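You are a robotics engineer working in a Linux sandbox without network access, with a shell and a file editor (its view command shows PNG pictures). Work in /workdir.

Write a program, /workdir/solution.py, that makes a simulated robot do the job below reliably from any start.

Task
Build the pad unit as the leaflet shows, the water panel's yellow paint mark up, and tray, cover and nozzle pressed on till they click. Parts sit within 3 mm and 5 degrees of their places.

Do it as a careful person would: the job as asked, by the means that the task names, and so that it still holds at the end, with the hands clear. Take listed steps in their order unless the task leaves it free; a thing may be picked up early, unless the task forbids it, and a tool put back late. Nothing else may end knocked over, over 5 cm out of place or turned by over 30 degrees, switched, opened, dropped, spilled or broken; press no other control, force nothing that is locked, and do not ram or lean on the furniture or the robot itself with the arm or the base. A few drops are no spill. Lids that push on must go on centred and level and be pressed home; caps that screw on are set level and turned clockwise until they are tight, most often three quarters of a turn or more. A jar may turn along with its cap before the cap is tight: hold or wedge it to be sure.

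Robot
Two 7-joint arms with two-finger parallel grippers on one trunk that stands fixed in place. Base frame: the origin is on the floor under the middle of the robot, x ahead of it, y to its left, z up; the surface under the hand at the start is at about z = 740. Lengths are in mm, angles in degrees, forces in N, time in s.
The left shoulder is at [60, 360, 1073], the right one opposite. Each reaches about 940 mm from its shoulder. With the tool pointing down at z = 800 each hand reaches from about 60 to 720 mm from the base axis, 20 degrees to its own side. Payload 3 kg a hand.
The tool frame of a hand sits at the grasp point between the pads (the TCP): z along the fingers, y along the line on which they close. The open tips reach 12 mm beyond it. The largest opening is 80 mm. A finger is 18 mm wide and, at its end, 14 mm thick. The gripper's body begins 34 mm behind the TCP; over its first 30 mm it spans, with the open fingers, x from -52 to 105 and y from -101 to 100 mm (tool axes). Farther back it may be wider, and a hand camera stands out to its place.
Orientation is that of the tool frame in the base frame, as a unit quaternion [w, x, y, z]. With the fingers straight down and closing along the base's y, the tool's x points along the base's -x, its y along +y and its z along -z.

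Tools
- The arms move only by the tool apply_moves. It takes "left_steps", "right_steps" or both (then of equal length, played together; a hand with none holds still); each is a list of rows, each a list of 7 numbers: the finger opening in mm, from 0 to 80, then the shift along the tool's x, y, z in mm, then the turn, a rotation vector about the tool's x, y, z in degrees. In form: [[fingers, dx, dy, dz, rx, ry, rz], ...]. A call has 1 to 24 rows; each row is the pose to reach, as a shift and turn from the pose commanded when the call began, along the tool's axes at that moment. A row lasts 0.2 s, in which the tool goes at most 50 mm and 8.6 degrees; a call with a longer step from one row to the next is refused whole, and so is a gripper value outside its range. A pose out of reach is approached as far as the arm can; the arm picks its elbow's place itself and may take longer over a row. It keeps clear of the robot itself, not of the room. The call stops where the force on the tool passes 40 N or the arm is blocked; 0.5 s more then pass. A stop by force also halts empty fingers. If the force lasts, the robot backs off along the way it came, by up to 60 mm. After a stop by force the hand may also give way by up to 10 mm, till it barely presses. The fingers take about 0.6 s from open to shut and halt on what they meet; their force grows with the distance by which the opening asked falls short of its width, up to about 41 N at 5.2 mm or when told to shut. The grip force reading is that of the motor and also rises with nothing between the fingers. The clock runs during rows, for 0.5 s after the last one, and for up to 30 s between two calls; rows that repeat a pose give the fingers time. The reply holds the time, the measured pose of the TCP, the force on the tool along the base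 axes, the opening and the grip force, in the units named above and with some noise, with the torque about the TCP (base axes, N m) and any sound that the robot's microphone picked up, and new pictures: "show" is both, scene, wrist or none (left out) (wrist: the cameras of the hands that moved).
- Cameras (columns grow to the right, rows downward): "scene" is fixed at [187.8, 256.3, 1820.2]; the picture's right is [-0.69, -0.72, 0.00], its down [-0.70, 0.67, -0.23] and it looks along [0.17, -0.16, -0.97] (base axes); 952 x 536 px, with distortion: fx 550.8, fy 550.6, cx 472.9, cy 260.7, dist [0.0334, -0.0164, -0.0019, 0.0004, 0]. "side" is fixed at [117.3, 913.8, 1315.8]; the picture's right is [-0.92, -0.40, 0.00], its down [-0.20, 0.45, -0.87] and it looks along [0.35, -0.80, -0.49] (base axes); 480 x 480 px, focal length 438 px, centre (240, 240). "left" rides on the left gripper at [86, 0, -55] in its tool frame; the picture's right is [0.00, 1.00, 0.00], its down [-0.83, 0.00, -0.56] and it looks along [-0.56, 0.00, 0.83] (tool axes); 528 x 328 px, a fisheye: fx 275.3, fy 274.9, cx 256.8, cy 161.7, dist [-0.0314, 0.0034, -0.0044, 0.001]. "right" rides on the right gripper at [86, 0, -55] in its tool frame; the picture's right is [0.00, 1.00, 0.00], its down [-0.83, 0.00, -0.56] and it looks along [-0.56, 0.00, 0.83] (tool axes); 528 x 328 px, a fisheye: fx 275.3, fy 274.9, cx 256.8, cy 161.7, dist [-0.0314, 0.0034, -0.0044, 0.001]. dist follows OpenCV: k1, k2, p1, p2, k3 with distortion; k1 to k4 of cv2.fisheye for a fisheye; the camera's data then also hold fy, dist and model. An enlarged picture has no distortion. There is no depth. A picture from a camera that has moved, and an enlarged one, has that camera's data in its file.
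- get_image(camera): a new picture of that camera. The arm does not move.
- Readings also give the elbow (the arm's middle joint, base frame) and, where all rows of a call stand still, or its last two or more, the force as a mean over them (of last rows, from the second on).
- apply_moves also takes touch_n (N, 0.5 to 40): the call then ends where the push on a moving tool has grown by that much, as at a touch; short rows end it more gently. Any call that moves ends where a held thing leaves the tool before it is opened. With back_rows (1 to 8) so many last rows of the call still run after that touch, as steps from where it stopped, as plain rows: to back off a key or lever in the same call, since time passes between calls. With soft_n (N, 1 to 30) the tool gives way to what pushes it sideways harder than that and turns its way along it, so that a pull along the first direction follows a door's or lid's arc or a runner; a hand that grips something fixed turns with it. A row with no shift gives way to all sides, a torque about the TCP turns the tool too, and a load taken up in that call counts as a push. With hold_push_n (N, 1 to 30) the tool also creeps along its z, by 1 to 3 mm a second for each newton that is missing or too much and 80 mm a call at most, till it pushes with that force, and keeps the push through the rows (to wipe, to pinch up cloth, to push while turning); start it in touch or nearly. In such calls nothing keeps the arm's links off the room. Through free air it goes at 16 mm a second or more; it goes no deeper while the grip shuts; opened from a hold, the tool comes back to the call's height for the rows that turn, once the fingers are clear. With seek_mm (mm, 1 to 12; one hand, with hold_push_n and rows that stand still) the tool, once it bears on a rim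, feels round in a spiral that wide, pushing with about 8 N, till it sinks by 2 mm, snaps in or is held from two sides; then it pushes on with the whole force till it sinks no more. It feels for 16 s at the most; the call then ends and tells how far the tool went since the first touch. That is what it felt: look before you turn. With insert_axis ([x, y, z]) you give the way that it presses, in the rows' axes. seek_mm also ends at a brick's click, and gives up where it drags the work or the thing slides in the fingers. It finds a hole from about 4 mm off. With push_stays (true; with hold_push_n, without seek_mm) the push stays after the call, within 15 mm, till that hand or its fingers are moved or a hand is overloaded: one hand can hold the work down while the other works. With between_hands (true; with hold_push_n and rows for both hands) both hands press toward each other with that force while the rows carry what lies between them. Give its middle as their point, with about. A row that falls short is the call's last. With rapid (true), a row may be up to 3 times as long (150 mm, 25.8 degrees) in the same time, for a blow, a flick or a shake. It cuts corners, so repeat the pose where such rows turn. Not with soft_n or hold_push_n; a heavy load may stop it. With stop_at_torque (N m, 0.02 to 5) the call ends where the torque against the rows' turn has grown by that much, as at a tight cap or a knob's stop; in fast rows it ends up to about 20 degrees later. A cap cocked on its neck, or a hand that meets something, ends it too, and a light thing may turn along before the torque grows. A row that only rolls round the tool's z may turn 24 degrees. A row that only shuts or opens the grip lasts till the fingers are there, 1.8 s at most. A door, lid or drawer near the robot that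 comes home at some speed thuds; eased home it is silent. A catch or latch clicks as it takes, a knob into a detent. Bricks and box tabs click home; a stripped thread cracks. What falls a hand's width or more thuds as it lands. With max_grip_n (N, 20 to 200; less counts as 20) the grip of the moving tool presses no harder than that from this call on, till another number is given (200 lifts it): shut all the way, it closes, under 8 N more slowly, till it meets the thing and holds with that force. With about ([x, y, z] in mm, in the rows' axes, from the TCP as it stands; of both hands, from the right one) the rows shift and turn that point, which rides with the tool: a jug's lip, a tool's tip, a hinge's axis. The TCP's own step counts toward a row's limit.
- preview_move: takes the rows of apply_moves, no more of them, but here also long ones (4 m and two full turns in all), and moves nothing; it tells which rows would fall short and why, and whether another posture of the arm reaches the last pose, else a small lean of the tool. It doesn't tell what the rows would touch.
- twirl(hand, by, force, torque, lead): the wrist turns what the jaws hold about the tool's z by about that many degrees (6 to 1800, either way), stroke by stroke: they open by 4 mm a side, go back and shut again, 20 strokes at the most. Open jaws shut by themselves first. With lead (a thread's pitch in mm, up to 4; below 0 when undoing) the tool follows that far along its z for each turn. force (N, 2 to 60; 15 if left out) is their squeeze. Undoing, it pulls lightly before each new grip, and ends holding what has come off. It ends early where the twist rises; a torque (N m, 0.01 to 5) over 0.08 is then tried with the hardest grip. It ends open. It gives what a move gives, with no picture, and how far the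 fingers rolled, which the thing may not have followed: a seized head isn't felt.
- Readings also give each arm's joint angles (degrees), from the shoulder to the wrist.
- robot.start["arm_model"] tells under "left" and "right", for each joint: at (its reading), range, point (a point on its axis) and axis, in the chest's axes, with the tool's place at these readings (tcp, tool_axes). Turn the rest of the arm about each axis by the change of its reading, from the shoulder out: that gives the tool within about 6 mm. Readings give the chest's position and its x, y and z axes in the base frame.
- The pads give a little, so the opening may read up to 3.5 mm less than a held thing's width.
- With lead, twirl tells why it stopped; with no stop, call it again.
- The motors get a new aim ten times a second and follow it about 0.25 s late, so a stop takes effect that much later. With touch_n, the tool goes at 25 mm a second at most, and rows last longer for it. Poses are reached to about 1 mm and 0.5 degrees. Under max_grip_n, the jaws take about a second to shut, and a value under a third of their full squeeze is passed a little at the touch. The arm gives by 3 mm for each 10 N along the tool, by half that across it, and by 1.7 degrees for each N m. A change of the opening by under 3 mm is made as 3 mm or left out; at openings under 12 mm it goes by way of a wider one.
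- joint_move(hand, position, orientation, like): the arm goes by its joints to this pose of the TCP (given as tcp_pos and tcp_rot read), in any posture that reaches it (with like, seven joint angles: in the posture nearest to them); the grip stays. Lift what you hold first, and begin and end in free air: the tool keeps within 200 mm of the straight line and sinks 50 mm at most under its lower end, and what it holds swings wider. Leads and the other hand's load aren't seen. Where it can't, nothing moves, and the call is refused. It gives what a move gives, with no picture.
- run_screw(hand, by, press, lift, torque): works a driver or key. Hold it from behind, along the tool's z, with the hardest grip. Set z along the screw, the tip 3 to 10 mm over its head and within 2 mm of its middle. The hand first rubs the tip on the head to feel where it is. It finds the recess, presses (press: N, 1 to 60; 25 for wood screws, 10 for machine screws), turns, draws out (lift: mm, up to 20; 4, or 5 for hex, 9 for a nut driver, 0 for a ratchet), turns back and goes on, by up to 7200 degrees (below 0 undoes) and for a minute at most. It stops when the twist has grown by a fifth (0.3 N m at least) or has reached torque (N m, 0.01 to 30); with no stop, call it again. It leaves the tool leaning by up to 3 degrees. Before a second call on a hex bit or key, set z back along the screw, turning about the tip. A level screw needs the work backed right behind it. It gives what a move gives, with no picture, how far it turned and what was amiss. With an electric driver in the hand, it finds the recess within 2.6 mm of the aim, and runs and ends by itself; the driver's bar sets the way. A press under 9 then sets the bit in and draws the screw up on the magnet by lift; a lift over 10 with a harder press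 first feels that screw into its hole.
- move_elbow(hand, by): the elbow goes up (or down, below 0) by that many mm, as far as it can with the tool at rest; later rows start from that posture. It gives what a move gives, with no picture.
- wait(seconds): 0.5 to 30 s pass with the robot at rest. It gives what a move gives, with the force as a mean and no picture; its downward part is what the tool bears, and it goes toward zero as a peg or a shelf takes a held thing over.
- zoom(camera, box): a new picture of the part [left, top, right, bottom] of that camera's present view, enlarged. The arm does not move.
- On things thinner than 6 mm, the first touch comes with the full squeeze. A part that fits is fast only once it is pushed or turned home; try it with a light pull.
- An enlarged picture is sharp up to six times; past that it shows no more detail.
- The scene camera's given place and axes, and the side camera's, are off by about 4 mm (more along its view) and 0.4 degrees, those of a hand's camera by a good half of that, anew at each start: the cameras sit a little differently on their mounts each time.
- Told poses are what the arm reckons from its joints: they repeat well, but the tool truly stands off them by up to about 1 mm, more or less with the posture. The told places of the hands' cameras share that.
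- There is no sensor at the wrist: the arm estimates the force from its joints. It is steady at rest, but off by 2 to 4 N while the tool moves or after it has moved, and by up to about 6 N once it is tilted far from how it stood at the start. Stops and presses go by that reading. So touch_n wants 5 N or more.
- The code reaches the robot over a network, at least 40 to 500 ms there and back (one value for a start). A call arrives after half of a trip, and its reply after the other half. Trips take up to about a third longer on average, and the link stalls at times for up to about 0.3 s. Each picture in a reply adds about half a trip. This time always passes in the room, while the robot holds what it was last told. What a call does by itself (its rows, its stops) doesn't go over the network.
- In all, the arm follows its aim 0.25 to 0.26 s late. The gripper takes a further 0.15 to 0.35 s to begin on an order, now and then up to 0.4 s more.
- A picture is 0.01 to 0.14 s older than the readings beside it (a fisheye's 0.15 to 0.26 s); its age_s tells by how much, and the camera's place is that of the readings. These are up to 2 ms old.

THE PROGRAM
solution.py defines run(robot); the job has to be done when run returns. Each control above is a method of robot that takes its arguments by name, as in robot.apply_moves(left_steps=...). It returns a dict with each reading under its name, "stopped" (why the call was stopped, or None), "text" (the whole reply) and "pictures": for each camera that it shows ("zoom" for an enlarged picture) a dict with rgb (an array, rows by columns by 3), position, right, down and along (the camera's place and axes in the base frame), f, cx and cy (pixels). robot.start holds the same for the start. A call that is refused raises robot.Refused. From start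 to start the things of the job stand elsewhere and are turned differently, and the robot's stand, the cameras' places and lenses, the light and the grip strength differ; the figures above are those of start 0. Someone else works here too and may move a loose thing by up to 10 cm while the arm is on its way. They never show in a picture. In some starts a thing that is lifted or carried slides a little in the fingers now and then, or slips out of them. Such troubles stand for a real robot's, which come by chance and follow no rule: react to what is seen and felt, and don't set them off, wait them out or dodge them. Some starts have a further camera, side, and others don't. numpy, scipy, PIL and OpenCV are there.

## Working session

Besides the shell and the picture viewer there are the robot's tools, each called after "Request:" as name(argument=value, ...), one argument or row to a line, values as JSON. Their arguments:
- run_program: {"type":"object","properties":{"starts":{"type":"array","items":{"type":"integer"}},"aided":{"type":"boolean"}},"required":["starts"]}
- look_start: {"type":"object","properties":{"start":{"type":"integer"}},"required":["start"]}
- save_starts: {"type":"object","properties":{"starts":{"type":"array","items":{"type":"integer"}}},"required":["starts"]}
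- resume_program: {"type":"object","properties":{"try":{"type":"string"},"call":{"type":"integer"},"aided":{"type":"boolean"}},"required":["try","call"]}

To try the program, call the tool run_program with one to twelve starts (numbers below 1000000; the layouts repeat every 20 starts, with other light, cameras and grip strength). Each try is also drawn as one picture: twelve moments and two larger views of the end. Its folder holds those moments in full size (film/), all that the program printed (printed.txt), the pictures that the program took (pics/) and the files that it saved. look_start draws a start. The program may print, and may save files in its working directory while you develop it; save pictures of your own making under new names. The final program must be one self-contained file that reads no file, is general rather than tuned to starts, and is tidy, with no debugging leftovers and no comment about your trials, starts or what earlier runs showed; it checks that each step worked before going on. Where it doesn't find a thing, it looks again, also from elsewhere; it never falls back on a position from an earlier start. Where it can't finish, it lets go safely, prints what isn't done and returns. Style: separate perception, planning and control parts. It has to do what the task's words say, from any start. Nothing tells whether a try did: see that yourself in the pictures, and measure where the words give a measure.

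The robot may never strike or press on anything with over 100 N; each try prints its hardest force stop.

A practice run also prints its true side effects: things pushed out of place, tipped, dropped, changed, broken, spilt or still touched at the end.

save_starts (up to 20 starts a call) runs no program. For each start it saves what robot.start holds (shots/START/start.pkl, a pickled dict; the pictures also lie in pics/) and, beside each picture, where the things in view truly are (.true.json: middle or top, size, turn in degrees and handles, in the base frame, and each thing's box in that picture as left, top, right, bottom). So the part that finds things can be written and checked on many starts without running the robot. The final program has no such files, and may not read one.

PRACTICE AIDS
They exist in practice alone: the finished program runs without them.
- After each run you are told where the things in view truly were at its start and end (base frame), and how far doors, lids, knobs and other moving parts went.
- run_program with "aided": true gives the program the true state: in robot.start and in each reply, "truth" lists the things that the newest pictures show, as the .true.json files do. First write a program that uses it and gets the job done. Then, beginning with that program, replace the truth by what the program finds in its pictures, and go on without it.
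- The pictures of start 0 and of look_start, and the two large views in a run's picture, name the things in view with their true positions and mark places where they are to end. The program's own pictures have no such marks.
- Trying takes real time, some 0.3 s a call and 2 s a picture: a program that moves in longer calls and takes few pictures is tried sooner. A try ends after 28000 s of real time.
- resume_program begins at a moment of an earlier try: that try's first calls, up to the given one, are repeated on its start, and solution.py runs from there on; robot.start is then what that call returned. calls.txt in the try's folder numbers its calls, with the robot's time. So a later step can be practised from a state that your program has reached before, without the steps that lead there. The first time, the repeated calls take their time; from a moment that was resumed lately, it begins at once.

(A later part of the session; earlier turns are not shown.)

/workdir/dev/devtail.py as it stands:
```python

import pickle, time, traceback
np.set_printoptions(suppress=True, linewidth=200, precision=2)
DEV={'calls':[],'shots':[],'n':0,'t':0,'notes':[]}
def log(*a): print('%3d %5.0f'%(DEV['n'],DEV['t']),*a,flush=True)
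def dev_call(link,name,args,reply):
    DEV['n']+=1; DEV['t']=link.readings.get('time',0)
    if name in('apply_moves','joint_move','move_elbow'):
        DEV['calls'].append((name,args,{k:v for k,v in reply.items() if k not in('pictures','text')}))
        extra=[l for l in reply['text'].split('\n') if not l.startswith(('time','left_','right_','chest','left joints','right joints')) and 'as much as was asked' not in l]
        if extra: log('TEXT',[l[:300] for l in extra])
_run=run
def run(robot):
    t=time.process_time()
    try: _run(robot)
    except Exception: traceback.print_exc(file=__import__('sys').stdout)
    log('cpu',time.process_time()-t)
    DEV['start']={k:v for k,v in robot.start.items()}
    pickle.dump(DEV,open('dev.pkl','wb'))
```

```bash
cd /workdir && ls -la . src dev && wc -l src/*.py dev/*.py && cat build.sh && cat src/00_head.py src/10_geometry.py
```

```text
.:
total 100
drwxr-xr-x 10 agent agent  4096 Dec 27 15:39 .
drwxr-xr-x 22 root  root   4096 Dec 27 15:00 ..
drwxr-xr-x  2 agent agent  4096 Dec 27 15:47 __pycache__
-rwxr-xr-x  1 agent agent   338 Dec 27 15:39 build.sh
drwxr-xr-x  2 agent agent  4096 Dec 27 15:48 dev
-rwxr-xr-x  1 agent agent   298 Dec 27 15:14 last.sh
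drwxr-xr-x  2 agent agent  4096 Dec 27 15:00 pics
drwxr-xr-x 17 agent agent  4096 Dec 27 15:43 runs
drwxr-xr-x 22 agent agent  4096 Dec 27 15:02 shots
-rw-r--r--  1 agent agent 47454 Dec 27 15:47 solution.py
drwxr-xr-x  2 agent agent  4096 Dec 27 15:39 src
drwxr-xr-x  3 agent agent  4096 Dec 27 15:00 start0
drwxr-xr-x  2 agent agent  4096 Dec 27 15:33 v

dev:
total 76
drwxr-xr-x  2 agent agent 4096 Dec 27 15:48 .
drwxr-xr-x 10 agent agent 4096 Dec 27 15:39 ..
-rw-r--r--  1 agent agent  968 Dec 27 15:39 devtail.py
-rw-r--r--  1 agent agent  891 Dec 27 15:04 e1.py
-rw-r--r--  1 agent agent 1174 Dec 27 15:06 e2.py
-rw-r--r--  1 agent agent  786 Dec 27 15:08 e3.py
-rw-r--r--  1 agent agent 1629 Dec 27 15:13 e4.py
-rw-r--r--  1 agent agent  693 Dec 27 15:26 e5.py
-rw-r--r--  1 agent agent 1312 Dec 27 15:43 e6.py
-rw-r--r--  1 agent agent 2950 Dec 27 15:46 fake.py
-rw-r--r--  1 agent agent  682 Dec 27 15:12 k1.py
-rw-r--r--  1 agent agent 2172 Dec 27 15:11 kin.py
-rw-r--r--  1 agent agent  769 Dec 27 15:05 mont.py
-rw-r--r--  1 agent agent 3422 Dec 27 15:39 stub_eyes.py
-rw-r--r--  1 agent agent 1492 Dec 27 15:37 t_links.py
-rw-r--r--  1 agent agent  686 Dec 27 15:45 t_null.py
-rw-r--r--  1 agent agent 1050 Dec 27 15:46 t_plan.py
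-rw-r--r--  1 agent agent 1024 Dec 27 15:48 t_tight.py
-rw-r--r--  1 agent agent 4028 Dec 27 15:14 xlib.py

src:
total 64
drwxr-xr-x  2 agent agent  4096 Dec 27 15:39 .
drwxr-xr-x 10 agent agent  4096 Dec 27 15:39 ..
-rw-r--r--  1 agent agent   513 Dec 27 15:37 00_head.py
-rw-r--r--  1 agent agent  5242 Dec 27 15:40 10_geometry.py
-rw-r--r--  1 agent agent  5694 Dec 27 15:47 25_robot.py
-rw-r--r--  1 agent agent  7150 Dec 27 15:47 30_kit.py
-rw-r--r--  1 agent agent 10983 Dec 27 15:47 50_planning.py
-rw-r--r--  1 agent agent  6464 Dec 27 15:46 60_control.py
-rw-r--r--  1 agent agent  7018 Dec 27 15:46 70_job.py
   20 src/00_head.py
  143 src/10_geometry.py
  101 src/25_robot.py
  139 src/30_kit.py
  193 src/50_planning.py
  146 src/60_control.py
  152 src/70_job.py
   19 dev/devtail.py
   16 dev/e1.py
   21 dev/e2.py
   17 dev/e3.py
   33 dev/e4.py
   12 dev/e5.py
   23 dev/e6.py
   45 dev/fake.py
   16 dev/k1.py
   42 dev/kin.py
   14 dev/mont.py
   47 dev/stub_eyes.py
   23 dev/t_links.py
   13 dev/t_null.py
   16 dev/t_plan.py
   15 dev/t_tight.py
   67 dev/xlib.py
 1333 total
#!/bin/bash
# build.sh stub|dev|final
cd /workdir
case $1 in
 stub) cat src/00* src/10* src/25* src/30* dev/stub_eyes.py src/50* src/60* src/70* dev/devtail.py > solution.py;;
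 dev) cat src/*.py dev/devtail.py > solution.py;;
 final) cat src/*.py | grep -v '#D$' > solution.py;;
esac
python -m py_compile solution.py && wc -l solution.py
"""Builds the pad unit in the leaflet's order: strainer, frame, water panel, tray, cover, nozzle.

The file holds, in this order: geometry, the models of the kit and the robot, perception,
planning, control, and the steps of the job.
"""

import heapq
import itertools
from dataclasses import dataclass, field

import cv2
import numpy as np
from scipy import ndimage
from scipy.spatial.transform import Rotation


class Trouble(Exception):
    """Something did not go as it should; the step is begun afresh."""


# ==================================================================================================
# Geometry. Poses are 4 x 4 matrices, lengths are in mm and angles in degrees.
# ==================================================================================================

X, Y, Z = np.eye(3)


def unit(v):
    v = np.asarray(v, float)
    return v / np.maximum(np.linalg.norm(v, axis=-1, keepdims=True), 1e-9)


def pose(position=(0, 0, 0), rotation=np.eye(3)):
    T = np.eye(4)
    T[:3, :3], T[:3, 3] = rotation, position
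    return T


def shift(x=0.0, y=0.0, z=0.0):
    return pose((x, y, z))


def turn(axis, angle):
    return pose(rotation=Rotation.from_rotvec(unit(axis) * np.radians(angle)).as_matrix())


def axes(z, y):
    """The turn that has this z axis, and its y axis as near to y as can be."""
    z = unit(z)
    y = unit(y - z * np.dot(y, z))
    return pose(rotation=np.column_stack([np.cross(y, z), y, z]))


def inv(T):
    return pose(-T[:3, :3].T @ T[:3, 3], T[:3, :3].T)


def apply(T, points):
    return np.asarray(points, float) @ T[:3, :3].T + T[:3, 3]


def twist(T):
    """The shift and the rotation vector of a pose, as six numbers."""
    return np.r_[T[:3, 3], Rotation.from_matrix(T[:3, :3]).as_rotvec(degrees=True)]


def from_twist(v):
    return pose(v[:3], Rotation.from_rotvec(v[3:], degrees=True).as_matrix())


def apart(A, B):
    """The distance and the angle between two poses."""
    v = twist(inv(A) @ B)
    return np.linalg.norm(v[:3]), np.linalg.norm(v[3:])


def between(A, B, fraction):
    return A @ from_twist(twist(inv(A) @ B) * fraction)


def angle_between(a, b):
    return np.degrees(np.arccos(np.clip(unit(a) @ unit(b), -1, 1)))


def direction(heading, elevation=0.0):
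    h, e = np.radians([heading, elevation])
    return np.array([np.cos(h) * np.cos(e), np.sin(h) * np.cos(e), np.sin(e)])


def span(limits):
    """A pair of limits; a single number stands for minus and plus that."""
    return np.array(sorted(limits) if np.ndim(limits) else (-limits, limits), float)


class Solids:
    """A set of boxes, each given by the pose of its middle and half its three lengths."""

    def __init__(self, poses=(), half=()):
        self.poses = np.reshape(poses, (-1, 4, 4))
        self.half = np.reshape(half, (-1, 3))

    def __add__(self, other):
        return Solids(np.r_[self.poses, other.poses], np.r_[self.half, other.half])

    def at(self, T):
        return Solids(T @ self.poses, self.half)

    def mirrored(self, *normals):
        """These boxes together with their mirror images."""
        solids = self
        for normal in normals:
            flip = pose(rotation=np.eye(3) - 2 * np.outer(normal, normal))
            solids = solids + Solids(flip @ solids.poses @ flip, solids.half)
        return solids

    def _local(self, points):
        """The points' coordinates in each box's axes, by axis, box and point."""
        ways = self.poses[:, :3, :3].transpose(2, 0, 1)
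        return ways @ points.T - (ways * self.poses[:, :3, 3]).sum(2, keepdims=True)

    def distances(self, points):
        """How far each point (columns) lies outside each box (rows)."""
        out = np.abs(self._local(points)) - self.half.T[..., None]
        return np.sqrt((np.maximum(out, 0) ** 2).sum(0)) + np.minimum(out.max(0), 0)

    def clearance(self, moving, poses, enough):
        """The gap to the moving boxes at each of their poses, by separating axes, up to `enough`."""
        placed = (np.asarray(poses)[:, None] @ moving.poses).reshape(-1, 4, 4)
        half = np.tile(moving.half, (len(poses), 1))
        a, b = np.nonzero(self.distances(placed[:, :3, 3]) - np.linalg.norm(half, axis=1) < enough)
        own, other = self.poses[a, :3, :3].swapaxes(1, 2), placed[b, :3, :3].swapaxes(1, 2)
        offset = placed[b, :3, 3] - self.poses[a, :3, 3]
        crossed = np.cross(own[:, :, None], other[:, None]).reshape(-1, 9, 3) + 1e-7 * own[:, :1]
        ways = unit(np.concatenate([own, other, crossed, offset[:, None]], 1))
        gaps = (np.abs(ways @ offset[..., None])
                - np.abs(ways @ own.swapaxes(1, 2)) @ self.half[a, :, None]
                - np.abs(ways @ other.swapaxes(1, 2)) @ half[b, :, None]).max((1, 2))
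        least = np.full(len(poses), float(enough))
        np.minimum.at(least, b // len(moving.half), gaps)
        return least

    def hide(self, eye, points, skin=0.7):
        """Which of these points lie behind or inside a box, seen from the eye."""
        start = self._local(eye[None])
        way = self._local(points) - start
        way[np.abs(way) < 1e-9] = 1e-9
        half = np.maximum(self.half - skin, 0.1).T[..., None]
        a, b = (-half - start) / way, (half - start) / way
        enter, leave = np.minimum(a, b).max(0), np.maximum(a, b).min(0)
        return ((enter < leave) & (enter > 0) & (enter < 1)).any(0)


def box(x, y, z):
    limits = np.array([span(x), span(y), span(z)])
    return Solids(pose(limits.mean(1)), (limits[:, 1] - limits[:, 0]) / 2)


def cylinder(radius, z):
    """An upright cylinder, as four boxes that make up an octagon."""
    bar = box(0.96 * radius, 0.4 * radius, z)
    return sum((bar.at(turn(Z, angle)) for angle in (45, 90, 135)), bar)
```

```bash
cd /workdir && cat src/25_robot.py src/30_kit.py
```

```text
# ==================================================================================================
# The model of the robot
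# ==================================================================================================

DOWN = axes(-Z, Y)
CAMERA_MOUNT = shift(86, 0, -55) @ axes((-0.5628, 0, 0.8266), np.array([-0.8266, 0, -0.5628]))
FINGER_TIP = 12.0
GRIPPER_BODY = (box(22, 102, (-150, -34)) + box(33, 40, (-108, -70)) + cylinder(46, (-150, -108))
                + box((-53, -30), 17, (-80, -43))
                + box((75, 110), 13, (-81, -46)) + box((30, 80), 6, (-112, -66)))
ROBOT_STAND = (box((-250, 200), 520, (0, 745)) + box((-250, -80), 80, (0, 2000))
               + box((-90, 150), (260, 460), (740, 1130)).mirrored(Y))


def gripper_solids(opening):
    finger = box(9, (0, 14), (-8, FINGER_TIP)) + box(10, (3, 20), (-21, -8)) + box(11, (6, 26), (-34, -21))
    return GRIPPER_BODY + finger.at(shift(y=opening / 2)).mirrored(Y)


class Arm:
    """The kinematics of one arm. Each method works on many postures at once."""

    EASY = np.array([0, 0, 0, 115, 0, 70, 0.0])
    RADII = np.array([70, 70, 70, 85, 60, 60, 50, 40, 42, 54, 54, 50, 48, 48, 48.0])

    def __init__(self, start, name):
        model = start["arm_model"][name]
        chest = pose(start["chest position"], np.array(start["chest axes"]).T)
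        self.at = np.array(model["at"])
        self.low, self.high = np.array(model["range"]).T
        self.points = apply(chest, model["point"])
        self.axes = unit(model["axis"]) @ chest[:3, :3].T
        self.tool = chest @ pose(model["tcp"]) @ axes(model["tool_axes"][2], np.array(model["tool_axes"][1]))
        self.cross = np.cross(np.eye(3)[None], self.axes[:, None])
        self.middle = np.r_[self.EASY[:6], (self.low[6] + self.high[6]) / 2]

    def forward(self, q):
        """The tool's pose, and a point on each joint's axis with that axis."""
        angle = np.radians(q - self.at)[..., None, None]
        turns = np.eye(3) + np.sin(angle) * self.cross + (1 - np.cos(angle)) * (self.cross @ self.cross)
        links = np.tile(np.eye(4), (len(q), 7, 1, 1))
        links[..., :3, :3] = turns
        links[..., :3, 3] = self.points - (turns @ self.points[..., None])[..., 0]
        for joint in range(1, 7):
            links[:, joint] = links[:, joint - 1] @ links[:, joint]
        points = (links[..., :3, :3] @ self.points[..., None])[..., 0] + links[..., :3, 3]
        return links[:, 6] @ self.tool, points, (links[..., :3, :3] @ self.axes[..., None])[..., 0]

    def margin(self, q):
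        """How far the joints are from their limits; a stretched elbow counts as one."""
        return np.minimum(np.minimum(q - self.low, self.high - q).min(1), q[:, 3] - 35)

    def strain(self, q):
        """How contorted the postures are."""
        return (((q - self.middle) / [150, 90, 70, 120, 110, 70, 170]) ** 2).sum(1)

    def solve(self, targets, seeds, rounds=12, easy=False):
        """Postures that reach the targets, and their margins (-90 where there is none).

        They are the nearest to the seeds, as the robot finds them on a straight move, or, if
        `easy`, those with the elbow on top."""
        q = np.array(np.broadcast_to(seeds, (len(targets), 7)), float)
        for left in range(rounds, -1, -1):
            tool, points, ways = self.forward(q)
            turns = targets[:, :3, :3] @ tool[:, :3, :3].swapaxes(1, 2)
            error = np.c_[(targets - tool)[:, :3, 3] / 300, Rotation.from_matrix(turns).as_rotvec()]
            if not left:
                break
            J = np.concatenate([np.cross(ways, tool[:, None, :3, 3] - points) / 300, ways], 2).swapaxes(1, 2)
            inverse = np.linalg.solve(J @ J.swapaxes(1, 2) + 5e-4 * np.eye(6), J).swapaxes(1, 2)
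            pull = np.zeros_like(q)
            if easy and left > 6:
                pull[:, 2] = -0.7 * np.radians(q[:, 2])
            step = np.degrees(pull + (inverse @ (error[..., None] - J @ pull[..., None]))[..., 0])
            q += step * np.minimum(1, 20 / np.abs(step).max(1, keepdims=True).clip(1e-9))
            if easy:
                q[:, 6] = (q[:, 6] - self.middle[6] + 180) % 360 - 180 + self.middle[6]
            q[:, :6] = q[:, :6].clip(self.low[:6], self.high[:6])
        return q, np.where(np.linalg.norm(error, axis=1) < 0.003, self.margin(q), -90.0)

    def swivelled(self, q, angle):
        """The postures with the elbow swung round the line from the shoulder to the wrist."""
        points, sense = self.forward(q)[1], np.sign(self.axes[0, 2])
        swing = Rotation.from_rotvec(unit(points[:, 4] - points[:, 1]) * angle, degrees=True)
        shoulder = Rotation.from_euler("ZYZ", q[:, :3] * [sense, 1, sense], degrees=True)
        one = (swing * shoulder).as_euler("ZYZ", degrees=True) * [sense, 1, sense]
        other = (one * [1, -1, 1] + [360, 180, 360]) % 360 - 180
        return np.c_[np.where(np.abs(one[:, 2:]) < 90, one, other), q[:, 3:]]

    def balls(self, q):
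        """The middles of the balls, of sizes RADII, that cover the arm's links."""
        tool, points, ways = self.forward(q)
        shoulder, elbow, wrist = points[:, 1], points[:, 3], points[:, 4]
        along = ways[:, 4] * np.sign((ways[:, 4] * (wrist - elbow)).sum(1, keepdims=True))
        upper = [shoulder + (points[:, 2] - shoulder) * share for share in (0, 0.35, 0.7)]
        lower = [wrist - along * back - ways[:, 5] * aside
                 for back, aside in ((330, 0), (260, 0), (200, 40), (140, 70), (70, 80), (0, 70), (0, 15), (0, -15))]
        head = [tool[:, :3, 3] - tool[:, :3, 2] * back for back in (155, 200, 245)]
        return np.stack(upper + [elbow] + lower + head, 1)


# ==================================================================================================
# The model of the kit. Each part's own axes are those that it has in the finished unit: z up,
# y along the base, x to the base's far side.
# ==================================================================================================

BOARD_TOP = 752.0
BASE_ON_BOARD = shift(60, -45)
BOARD_SIZE = np.array([170.0, 420.0])
BOARD_FIXTURES = (box(52, (21, 34), (0, 30)).mirrored(Y).at(shift(0, -360))
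                  + cylinder(12.5, (0, 18)).at(shift(-20, -265))
                  + box((30, 62), (135, 172), (0, 12)).mirrored(X, Y).at(BASE_ON_BOARD))
# The bench, and the room beyond the board's edges, which is left to whatever stands there.
KEEP_OUT = (box((-250, 900), 1200, (-100, -12)) + box((190, 900), 1200, (0, 265))
            + box((460, 900), 1200, (0, 1200)) + box((30, 900), (-1200, -432), (0, 145)))


@dataclass
class Grasp:
    tool: np.ndarray      # the tool's pose in the part's axes
    width: float
    opening: float
    cost: float = 0.0


@dataclass(eq=False)
class Part:
    name: str
    solids: Solids
    resting: np.ndarray = field(default_factory=pose)   # how it lies on the board
    seat: np.ndarray = field(default_factory=pose)      # its place in the base's axes
    turns: tuple = (0,)           # the turns about z that leave it the same
    depth: float = 0.0            # how far above its seat it first meets the unit
    clicks: bool = False
    grasps: list = ()             # to mount it
    spare_grasps: list = ()       # only to move it to where there is more room
    second_grasps: list = ()      # for the other hand, where one cannot take it all the way
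    pushes: list = ()             # to press it home with the fingertips


def grasp_family(point, approach, closing, width, play, tilts=(0,), cost=0.0, flipped=0.0):
    """Grasps at a point, tilted about the closing line; `flipped` prices the camera's other side."""
    straight = pose(point) @ axes(approach, closing)
    return [Grasp(straight @ turn(Y, tilt) @ turn(Z, flip), width, min(width + 2 * play, 80),
                  cost + abs(tilt) / 15 + extra)
            for tilt in tilts for flip, extra in ((0, 0), (180, flipped)) if extra is not None]


def base_part():
    pan = box(50, 160, (0, 4)) + box((47, 50), 160, (0, 35)).mirrored(X) + box(50, (157, 160), (0, 35)).mirrored(Y)
    post = (box(36, (110, 145.5), (0, 48)) + box(36, (137.5, 145.5), (0, 105))
            + box((30, 36), (121.5, 145.5), (0, 105)).mirrored(X))
    return Part("base", pan + post.mirrored(Y), turns=(0, 180))


def strainer_part():
    tilts = (0, -12, 12, -20, 20, -28, 28)
    grasps = [grasp for aside, play in ((0, 8), (0, 4), (-4, 4), (4, 4))
              for grasp in grasp_family((aside, 0, 24), -Z, Y, 38, play, tilts, abs(aside) / 3 + (8 - play) / 4, None)]
    spare = (grasp_family((0, 0, 24), -Z, Y, 38, 4, (*tilts, -36, 36, -45, 45), flipped=None)
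             + grasp_family((0, 17.5, 24), -Z, Y, 3, 4, tilts, cost=1))
    return Part("strainer", cylinder(19, (0, 24)), seat=shift(z=6), turns=tuple(range(0, 360, 15)), depth=9,
                grasps=grasps, spare_grasps=spare)


def frame_part():
    leg = box(28.5, (131, 135), (0, 287)) + box((26.5, 28.5), (120.7, 133), (0, 285)).mirrored(X)
    solids = leg.mirrored(Y) + box(28.5, 133, (0, 22.5)) + box(9, 9, (-21, 0))
    grasps = [grasp for side in (-1, 1)
              for grasp in grasp_family((-23, side * 127.5, 112), X, -Y, 12.3, 14, (0, -15, 15), flipped=1.0)]
    return Part("frame", solids, shift(z=28.5) @ turn(Y, 90), shift(z=48), depth=58, grasps=grasps,
                spare_grasps=grasps)


def panel_part():
    grasps = grasp_family((0, -106.5, 60), Y, X, 41, 14, flipped=2.0)
    second = [grasp for along in (0, -35, 35, -70, 70)
              for grasp in grasp_family((0, along, 113), -Z, X, 41, 12, (0, -12, 12, -22, 22), cost=abs(along) / 35)]
    return Part("panel", box(20.5, 126.5, 123), shift(z=126.5) @ axes(-X, -Z), shift(z=186), (0, 180), depth=274,
                grasps=grasps, second_grasps=second)


def tray_part():
    solids = box(22.3, 127, (-50, 0)) + box(35.5, 113, (-2, 0)) + box(16.5, 132, (-2, 0))
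    across = [grasp for along in (-20, 20) for grasp in grasp_family((0, along, 1), -Z, X, 70.5, 5, (0, -12, 12))]
    by_wall = [grasp for side, along in itertools.product((-28, 28), (-20, 20))
               for grasp in grasp_family((side, along, 1), -Z, X, 15, 4, (0, -12, 12))]
    return Part("tray", solids, shift(z=50), shift(z=338), depth=49, clicks=True, grasps=across,
                spare_grasps=by_wall, pushes=grasp_family((0, 18, FINGER_TIP), -Z, X, 44, 0, (0, -12, 12)))


def cover_part():
    solids = box(23, 127, (-20, -18)) + box(20, 122, (-27, -20)) + cylinder(13, (-18, 0))
    grasps = [grasp for angle in (0, 90, 45, -45)
              for grasp in grasp_family((0, 0, -1), -Z, direction(angle), 26, 9, (0, -12, 12), cost=abs(angle) / 60)]
    pushes = [grasp for angle in (0, 90)
              for grasp in grasp_family((0, 0, FINGER_TIP), -Z, direction(angle), 0, 0, (0, -12, 12))]
    return Part("cover", solids, shift(z=27), shift(z=358), (0, 180), depth=8, clicks=True, grasps=grasps,
                spare_grasps=grasps, pushes=pushes)


def nozzle_part():
    solids = cylinder(5.2, (-16, 0)) + cylinder(10.5, (0, 11)) + cylinder(8.2, (11, 30))
    grasps = [grasp for (tilt, height), play in itertools.product(((0, 3), (12, 4.5), (22, 5.5)), (7, 3.5))
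              for grasp in grasp_family((height, 0, 22), -X, Y, 16.5, play, (-tilt,), (7 - play) / 4, flipped=3.0)]
    slants = [(np.array([0, np.cos(a), np.sin(a)]), max(22.0, 46 * abs(np.sin(a)) + 14 * abs(np.cos(a))))
              for a in np.radians([0, -15, 15, -30, 30, -45, 45, -75, 75, 90])]
    spare = [grasp for (closing, width), tilt in itertools.product(slants, (0, -12, 12, -22, 22, -35, 35))
             for grasp in grasp_family((3 + min(abs(tilt) / 8, 3), 0, 7), -X, closing, round(width), 4, (tilt,),
                                       cost=3 * abs(closing[1] * closing[2]))]
    pushes = [grasp for angle in (0, 90)
              for grasp in grasp_family((0, 0, 30 + FINGER_TIP), -Z, direction(angle), 0, 0, (0, -12, 12))]
    return Part("nozzle", solids, shift(z=10) @ axes(-X, Y), shift(z=358), tuple(range(0, 360, 60)), depth=16,
                clicks=True, grasps=grasps, spare_grasps=spare, pushes=pushes)


BASE, STRAINER, FRAME, PANEL = base_part(), strainer_part(), frame_part(), panel_part()
TRAY, COVER, NOZZLE = tray_part(), cover_part(), nozzle_part()
ORDER = (STRAINER, FRAME, PANEL, TRAY, COVER, NOZZLE)


class World:
    """Where the parts are believed to be."""

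    def __init__(self):
        self.poses = {}
        self.mounted = []

    @property
    def board(self):
        return self.poses[BASE] @ inv(BASE_ON_BOARD)

    def seat(self, part):
        return self.poses[BASE] @ part.seat

    def solids(self, without=()):
        things = (part.solids.at(T) for part, T in self.poses.items() if part not in without)
        return sum(things, BOARD_FIXTURES.at(self.board))
```

```bash
cd /workdir && cat src/50_planning.py src/60_control.py
```

```text
# ==================================================================================================
# Planning
# ==================================================================================================

LEAST_GAP = 2.0
ROOMY = 30.0          # a gap that counts as plenty
TRAVEL_GAP = 22.0     # the gap kept on the way
BACK_OFF = 80.0       # how far from a grasp the hand stops to look
HOVER = 35.0          # how far above the unit a part is lined up


@dataclass
class Plan:
    hand: object
    grasp: Grasp
    cost: float
    pick: np.ndarray             # the posture before the grasp
    target: np.ndarray = None    # where the part is to go
    place: np.ndarray = None     # the posture above that place


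class Planner:
    """Finds grasps, viewpoints and routes that keep the arms clear of everything."""

    def __init__(self, world, hands):
        self.world, self.hands = world, hands

    def obstacles(self, hand, without=(), other_arm=True):
        solids = ROBOT_STAND
        if BASE in self.world.poses:
            solids += self.world.solids((*without, hand.load)) + KEEP_OUT.at(self.world.board)
        else:
            solids += box((250, 1200), 1200, (0, BOARD_TOP + 258))
        return solids + self.other(hand).solids() if other_arm else solids

    def other(self, hand):
        return next(other for other in self.hands if other is not hand)

    @staticmethod
    def link_clearance(arm, q, obstacles):
        """The least gap of the links from the elbow on, at each posture."""
        balls = arm.balls(q)[:, 3:].reshape(-1, 3)
        return (obstacles.distances(balls).min(0).reshape(len(q), -1) - arm.RADII[3:]).min(1)

    def clearance(self, arm, q, moving, obstacles):
        return np.minimum(obstacles.clearance(moving, arm.forward(q)[0], ROOMY), self.link_clearance(arm, q, obstacles))

    @staticmethod
    def postures(arm, tools):
        """The easiest posture for each tool pose, and its margin."""
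        seeds = [arm.middle + [0, 0, 0, 0, roll, 0, 0] for roll in (-60, 60)]
        q, margin = arm.solve(np.repeat(tools, 2, 0), np.tile(seeds, (len(tools), 1)), 30, easy=True)
        best = 2 * np.arange(len(tools)) + (arm.strain(q) + 25 / margin.clip(0.1, 35)).reshape(-1, 2).argmin(1)
        return q[best], margin[best]

    def strokes(self, arm, starts, ends, openings, obstacles):
        """The cost of each straight move of the tool, and the posture to begin it in."""
        starts, ends = np.array(starts), np.array(ends)
        stations = np.array([starts + (ends - starts) * share for share in (0, 0.5, 0.8, 1)])
        room, cost, first = np.zeros(len(ends)), np.full(len(ends), np.inf), np.zeros((len(ends), 7))
        for opening in np.unique(openings):
            same = openings == opening
            room[same] = np.min([obstacles.clearance(gripper_solids(opening), T[same], ROOMY) for T in stations], 0)

        def weigh(which, start):
            q, margin, gap = start, np.inf, room[which]
            for T in stations:
                q, reached = arm.solve(T[which], q, 5)
                margin, gap = np.minimum(margin, reached), np.minimum(gap, self.link_clearance(arm, q, obstacles))
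            total = 20 / gap.clip(0.1) + 25 / margin.clip(0.1, 35) + arm.strain(q) / 2
            better = (gap > LEAST_GAP) & (margin > 5) & (total < cost[which])
            cost[which[better]], first[which[better]] = total[better], start[better]
            return (margin > -90) & ((gap < room[which] - 3) | (margin < 20))

        free = np.flatnonzero(room > LEAST_GAP)
        if len(free):
            q = self.postures(arm, starts[free])[0]
            cramped = weigh(free, q)
            for angle in (-30, -15, 15, 30) if cramped.any() else ():
                weigh(free[cramped], arm.solve(starts[free[cramped]], arm.swivelled(q[cramped], angle))[0])
        return cost, first

    def grasp_costs(self, hand, grasps, places, obstacles, lift=None):
        """For each grasp, the cheapest of the part's equal places: its cost, its number, the posture.

        The hand comes along its fingers, or from `lift` mm straight above."""
        ends = [place @ grasp.tool for grasp in grasps for place in places]
        starts = [T @ shift(z=-BACK_OFF) if lift is None else shift(z=lift) @ T for T in ends]
        openings = np.repeat([grasp.opening for grasp in grasps], len(places))
        cost, q = self.strokes(hand.arm, starts, ends, openings, obstacles)
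        best = cost.reshape(len(grasps), -1).argmin(1)
        flat = len(places) * np.arange(len(grasps)) + best
        return cost[flat], best, q[flat]

    def transfer(self, part, grasps, sources, targets, lift, hands=None):
        """The best way to take the part from one of its equal poses to one of the targets."""
        plans = []
        for hand in hands or self.hands:
            obstacles = self.obstacles(hand, [part], other_arm=False)
            pick, source, before = self.grasp_costs(hand, grasps, sources, obstacles)
            usable = np.flatnonzero(np.isfinite(pick))
            if len(usable):
                place, target, above = self.grasp_costs(hand, [grasps[i] for i in usable], targets, obstacles, lift)
                for n, i in enumerate(usable):
                    same = inv(sources[0]) @ sources[source[i]]
                    grasp = Grasp(same @ grasps[i].tool, grasps[i].width, grasps[i].opening)
                    cost = grasps[i].cost + pick[i] + place[n] + np.abs(before[i] - above[n]).max() / 150
                    plans.append(Plan(hand, grasp, cost, before[i], targets[target[n]] @ inv(same), above[n]))
                    plans[-1].parts = (grasps[i].cost, pick[i], place[n])  #D
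        return min((plan for plan in plans if np.isfinite(plan.cost)), key=lambda plan: plan.cost, default=None)

    def reach(self, part, grasps, hands, other_arm, sink=0.0):
        """The best way to put a hand to a part where it is, and then to go down with it by `sink` mm."""
        plans, place = [], self.world.poses[part]
        for hand in hands:
            cost, _, q = self.grasp_costs(hand, grasps, [place], self.obstacles(hand, [part], other_arm))
            if sink:
                cost += self.grasp_costs(hand, grasps, [shift(z=-sink) @ place],
                                         self.obstacles(hand, [part], False), sink)[0]
            plans += [Plan(hand, grasp, cost[i] + grasp.cost, q[i]) for i, grasp in enumerate(grasps)]
        return min((plan for plan in plans if np.isfinite(plan.cost)), key=lambda plan: plan.cost, default=None)

    def free_places(self, part, count=12):
        """Places on the board where the part would lie with the most room about it."""
        places = np.array([self.world.board @ shift(x, y) @ turn(Z, angle) @ part.resting
                           for x in range(-120, 121, 40) for y in range(-360, 361, 40) for angle in (0, 90, 180, 270)])
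        rim = box((170, 400), 600, (0, 9)).mirrored(X) + box(400, (420, 600), (0, 9)).mirrored(Y)
        on_board = rim.at(self.world.board @ shift(z=part.resting[2, 3] - 5)).clearance(part.solids, places, 20) > 10
        room = self.world.solids([part]).clearance(part.solids, places, 110) * on_board
        way = np.linalg.norm(places[:, :3, 3] - self.world.poses[part][:3, 3], axis=1)
        return [places[i] for i in np.argsort(way / 20 - room)[:count] if room[i] > 15]

    def viewpoint(self, hand, points, distance, wish, without=()):
        """A posture from which the hand's camera sees these points, best from the wished direction."""
        target = (points.min(0) + points.max(0)) / 2
        ways = [direction(h, e) for h in range(0, 360, 15) for e in (5, 20, 35, 50, 65, 80)]
        awkward = np.repeat([min(angle_between(way, w) for w in wish) for way in ways], 4)
        tools = np.array([pose(target + way * distance * far) @ axes(-way, side * Z) @ turn(X, -8) @ inv(CAMERA_MOUNT)
                          for way in ways for side in (1, -1) for far in (1, 1.25)])
        awkward = awkward / 8 + np.tile([0, 1.5], len(tools) // 2)
        obstacles, moving = self.obstacles(hand), hand.tool_solids()
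        free = np.flatnonzero((awkward < 9) & (obstacles.clearance(moving, tools, ROOMY) > TRAVEL_GAP + 5))
        if not len(free):
            return None
        q, margin = self.postures(hand.arm, tools[free])
        good = (margin > 8) & (self.clearance(hand.arm, q, moving, obstacles) > TRAVEL_GAP + 5)
        screens = self.obstacles(hand, without)
        hidden = [screens.hide((T @ CAMERA_MOUNT)[:3, 3], points).mean() for T in tools[free]]
        cost = awkward[free] + 8 * np.array(hidden) + 25 / margin.clip(1, 35) + 2 * hand.arm.strain(q)
        return q[np.where(good, cost, np.inf).argmin()] if good.any() else None

    def route(self, hand, goal):
        """Postures from the present one to the goal, with free straight lines between them."""
        arm, obstacles, moving = hand.arm, self.obstacles(hand), hand.tool_solids()
        nodes = np.array([hand.joints, goal])
        ends = arm.forward(nodes)[0][:, :3, 3]
        at_ends = self.clearance(arm, nodes, moving, obstacles)

        def free(a, b):
            q = np.linspace(a, b, int(np.abs(a - b).max() / 2) + 3)
            away = np.linalg.norm(arm.forward(q)[0][:, None, :3, 3] - ends, axis=2)
            needed = np.minimum(TRAVEL_GAP, (at_ends - 1 - 0.2 * np.abs(at_ends) + 0.1 * away).min(1))
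            return (self.clearance(arm, q, moving, obstacles) >= needed).all()

        if free(*nodes):
            return nodes
        offsets = [shift(x, y * hand.side, z) for x in (0, -90, -180) for y in (0, 140) for z in (0, 60, 140, 240, 340)]
        seeds = np.linspace(*nodes, 5)
        detours = np.array([offset @ T for T in arm.forward(seeds)[0] for offset in offsets])
        q, margin = arm.solve(detours, np.repeat(seeds, len(offsets), 0), 20)
        nodes = np.r_[nodes, q[(margin > 5) & (self.clearance(arm, q, moving, obstacles) > TRAVEL_GAP)]]
        tips = arm.forward(nodes)[0][:, :3, 3]
        length = np.linalg.norm(tips[:, None] - tips, axis=2) + 2 * np.abs(nodes[:, None] - nodes).max(2) + 40
        queue, done = [(0.0, 0.0, [0])], set()
        for _ in range(2000):
            while queue and queue[0][2][-1] in done:
                heapq.heappop(queue)
            if not queue:
                break
            _, cost, path = heapq.heappop(queue)
            last = path[-1]
            if len(path) > 1 and not free(nodes[path[-2]], nodes[last]):
                continue
            if last == 1:
                return nodes[path]
            done.add(last)
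            for n in set(range(len(nodes))) - done:
                so_far = cost + length[last, n]
                heapq.heappush(queue, (so_far + 1.5 * length[n, 1] * (n != 1), so_far, path + [n]))
        log('route', at_ends, len(nodes), len(done), np.round(nodes[:2]))  #D
        raise Trouble(f"no free way for the {hand.name} hand")


# ==================================================================================================
# Control
# ==================================================================================================

MAX_ROWS = 24
JOINT_LEG = 50.0


class Link:
    """Makes the calls to the robot and keeps its latest readings."""

    def __init__(self, robot):
        self.robot = robot
        self.readings = dict(robot.start)

    def call(self, name, **arguments):
        try:
            reply = getattr(self.robot, name)(**arguments)
        except self.robot.Refused as refusal:
            raise Trouble(f"{name} was refused: {refusal}") from refusal
        self.readings.update(reply)
        dev_call(self, name, arguments, reply)  #D
        return reply


class Hand:
    """Moves one arm and its gripper, and keeps track of what it holds."""

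    def __init__(self, link, world, name):
        self.link, self.world, self.name = link, world, name
        self.side = 1 if name == "left" else -1
        self.arm = Arm(link.readings, name)
        self.opening = min(self.width, 80.0)
        self.load = None          # the part in the fingers
        self.held = None          # its pose in the tool's axes
        self.clicked = False

    def _reading(self, name):
        return np.array(self.link.readings[f"{self.name}_{name}"], float)

    @property
    def pose(self):
        w, x, y, z = self._reading("tcp_rot")
        return pose(self._reading("tcp_pos"), Rotation.from_quat([x, y, z, w]).as_matrix())

    @property
    def joints(self):
        return self._reading("joint angles")

    @property
    def width(self):
        return float(self._reading("width"))

    @property
    def force(self):
        return self._reading("wrist_force")

    def tool_solids(self):
        """The gripper and its load, in the tool's axes."""
        solids = gripper_solids(self.width)
        return solids + self.load.solids.at(self.held) if self.load else solids

    def solids(self):
        """The gripper and the arm, where they are now."""
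        balls = [pose(middle) for middle in self.arm.balls(self.joints[None])[0]]
        return gripper_solids(self.width).at(self.pose) + Solids(balls, np.outer(self.arm.RADII, [0.9] * 3))

    def _rows(self, steps, **options):
        """One call with these steps from the commanded pose. Tells whether a touch ended it."""
        rows = [[float(self.opening), *map(float, twist(step))] for step in steps]
        return self._note(self.link.call("apply_moves", **{f"{self.name}_steps": rows}, **options))

    def _note(self, reply):
        """Takes in the reply to a move. Tells whether a touch ended it."""
        self.clicked |= any(line.startswith("heard") and ("snap" in line or "click" in line)
                            for line in reply["text"].splitlines())
        if self.load:
            self.world.poses[self.load] = self.pose @ self.held
        stopped = reply["stopped"]
        if stopped and "as much as was asked" not in stopped:
            raise Trouble(f"the {self.name} hand was stopped: {stopped}")
        return bool(stopped)

    def play(self, poses, **options):
        """Goes through these poses, one to a row. Tells whether a touch ended the move."""
        for first in range(0, len(poses), MAX_ROWS):
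            here, chunk = inv(self.pose), poses[first:first + MAX_ROWS]
            if self._rows([here @ T for T in chunk], **options):
                return True
            distance, angle = apart(self.pose, chunk[-1])
            if not options and (distance > 15 or angle > 6):
                raise Trouble(f"the {self.name} hand fell {distance:.0f} mm and {angle:.0f} degrees short")
        return False

    def follow(self, route):
        """Goes by the joints from posture to posture, in legs short enough to stay on the way."""
        t0 = DEV['t']  #D
        for a, b in zip(route, route[1:]):
            for q in np.linspace(a, b, int(np.abs(a - b).max() / JOINT_LEG) + 2)[1:]:
                tool = self.arm.forward(q[None])[0][0]
                x, y, z, w = Rotation.from_matrix(tool[:3, :3]).as_quat().tolist()
                self._note(self.link.call("joint_move", hand=self.name, position=tool[:3, 3].tolist(),
                                          orientation=[w, x, y, z], like=q.tolist()))
                if np.abs(self.joints - q).max() > 8:
                    raise Trouble(f"the {self.name} arm did not get where it was sent")
        log('follow', self.name, len(route), '%.1fs' % (DEV['t'] - t0), np.abs(route[0] - route[-1]).max().round(), 'want', np.round(route[-1]).astype(int), 'off', np.abs(self.joints - route[-1]).max().round(1))  #D

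    def line(self, target, pace=0.4):
        """Goes straight to a pose, gathering and losing speed gently; pace 1 is the fastest."""
        here = self.pose
        distance, angle = apart(here, target)
        count = int(np.ceil(max(distance / 45, angle / 7.5) / pace)) + 3
        speed = np.minimum(np.minimum(np.arange(1, count + 1), np.arange(count, 0, -1)), 4)
        self.play([between(here, target, share) for share in np.cumsum(speed) / speed.sum()])

    def settle(self, target):
        """Goes to a pose nearby and takes out what the arm falls short by."""
        for _ in range(3):
            distance, angle = apart(self.pose, target)
            if distance < 0.45 and angle < 0.2:
                return
            self.line(target, 0.3)

    def feel(self, target, force, step=4.0):
        """Goes straight towards the target until it is pushed back. Tells whether it was."""
        here = self.pose
        count = max(int(np.ceil(apart(here, target)[0] / step)), 2)
        return self.play([between(here, target, n / count) for n in range(1, count + 1)], touch_n=force)

    def set_fingers(self, opening):
        if opening == 0 or abs(opening - self.width) > 1.5:
            self.opening = opening
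            self._rows([pose()] * 3)

    def grip(self, part, width, least=80):
        self.set_fingers(0)
        log('grip', self.name, part.name, self.width, self._reading('grasp_force'), self.force)  #D
        if not min(width - 4, least) < self.width < width + 3:
            raise Trouble(f"the fingers closed to {self.width:.0f} mm on the {part.name}")
        self.load, self.held = part, inv(self.pose) @ self.world.poses[part]

    def release(self, opening):
        self.load = None
        self.set_fingers(opening)
```

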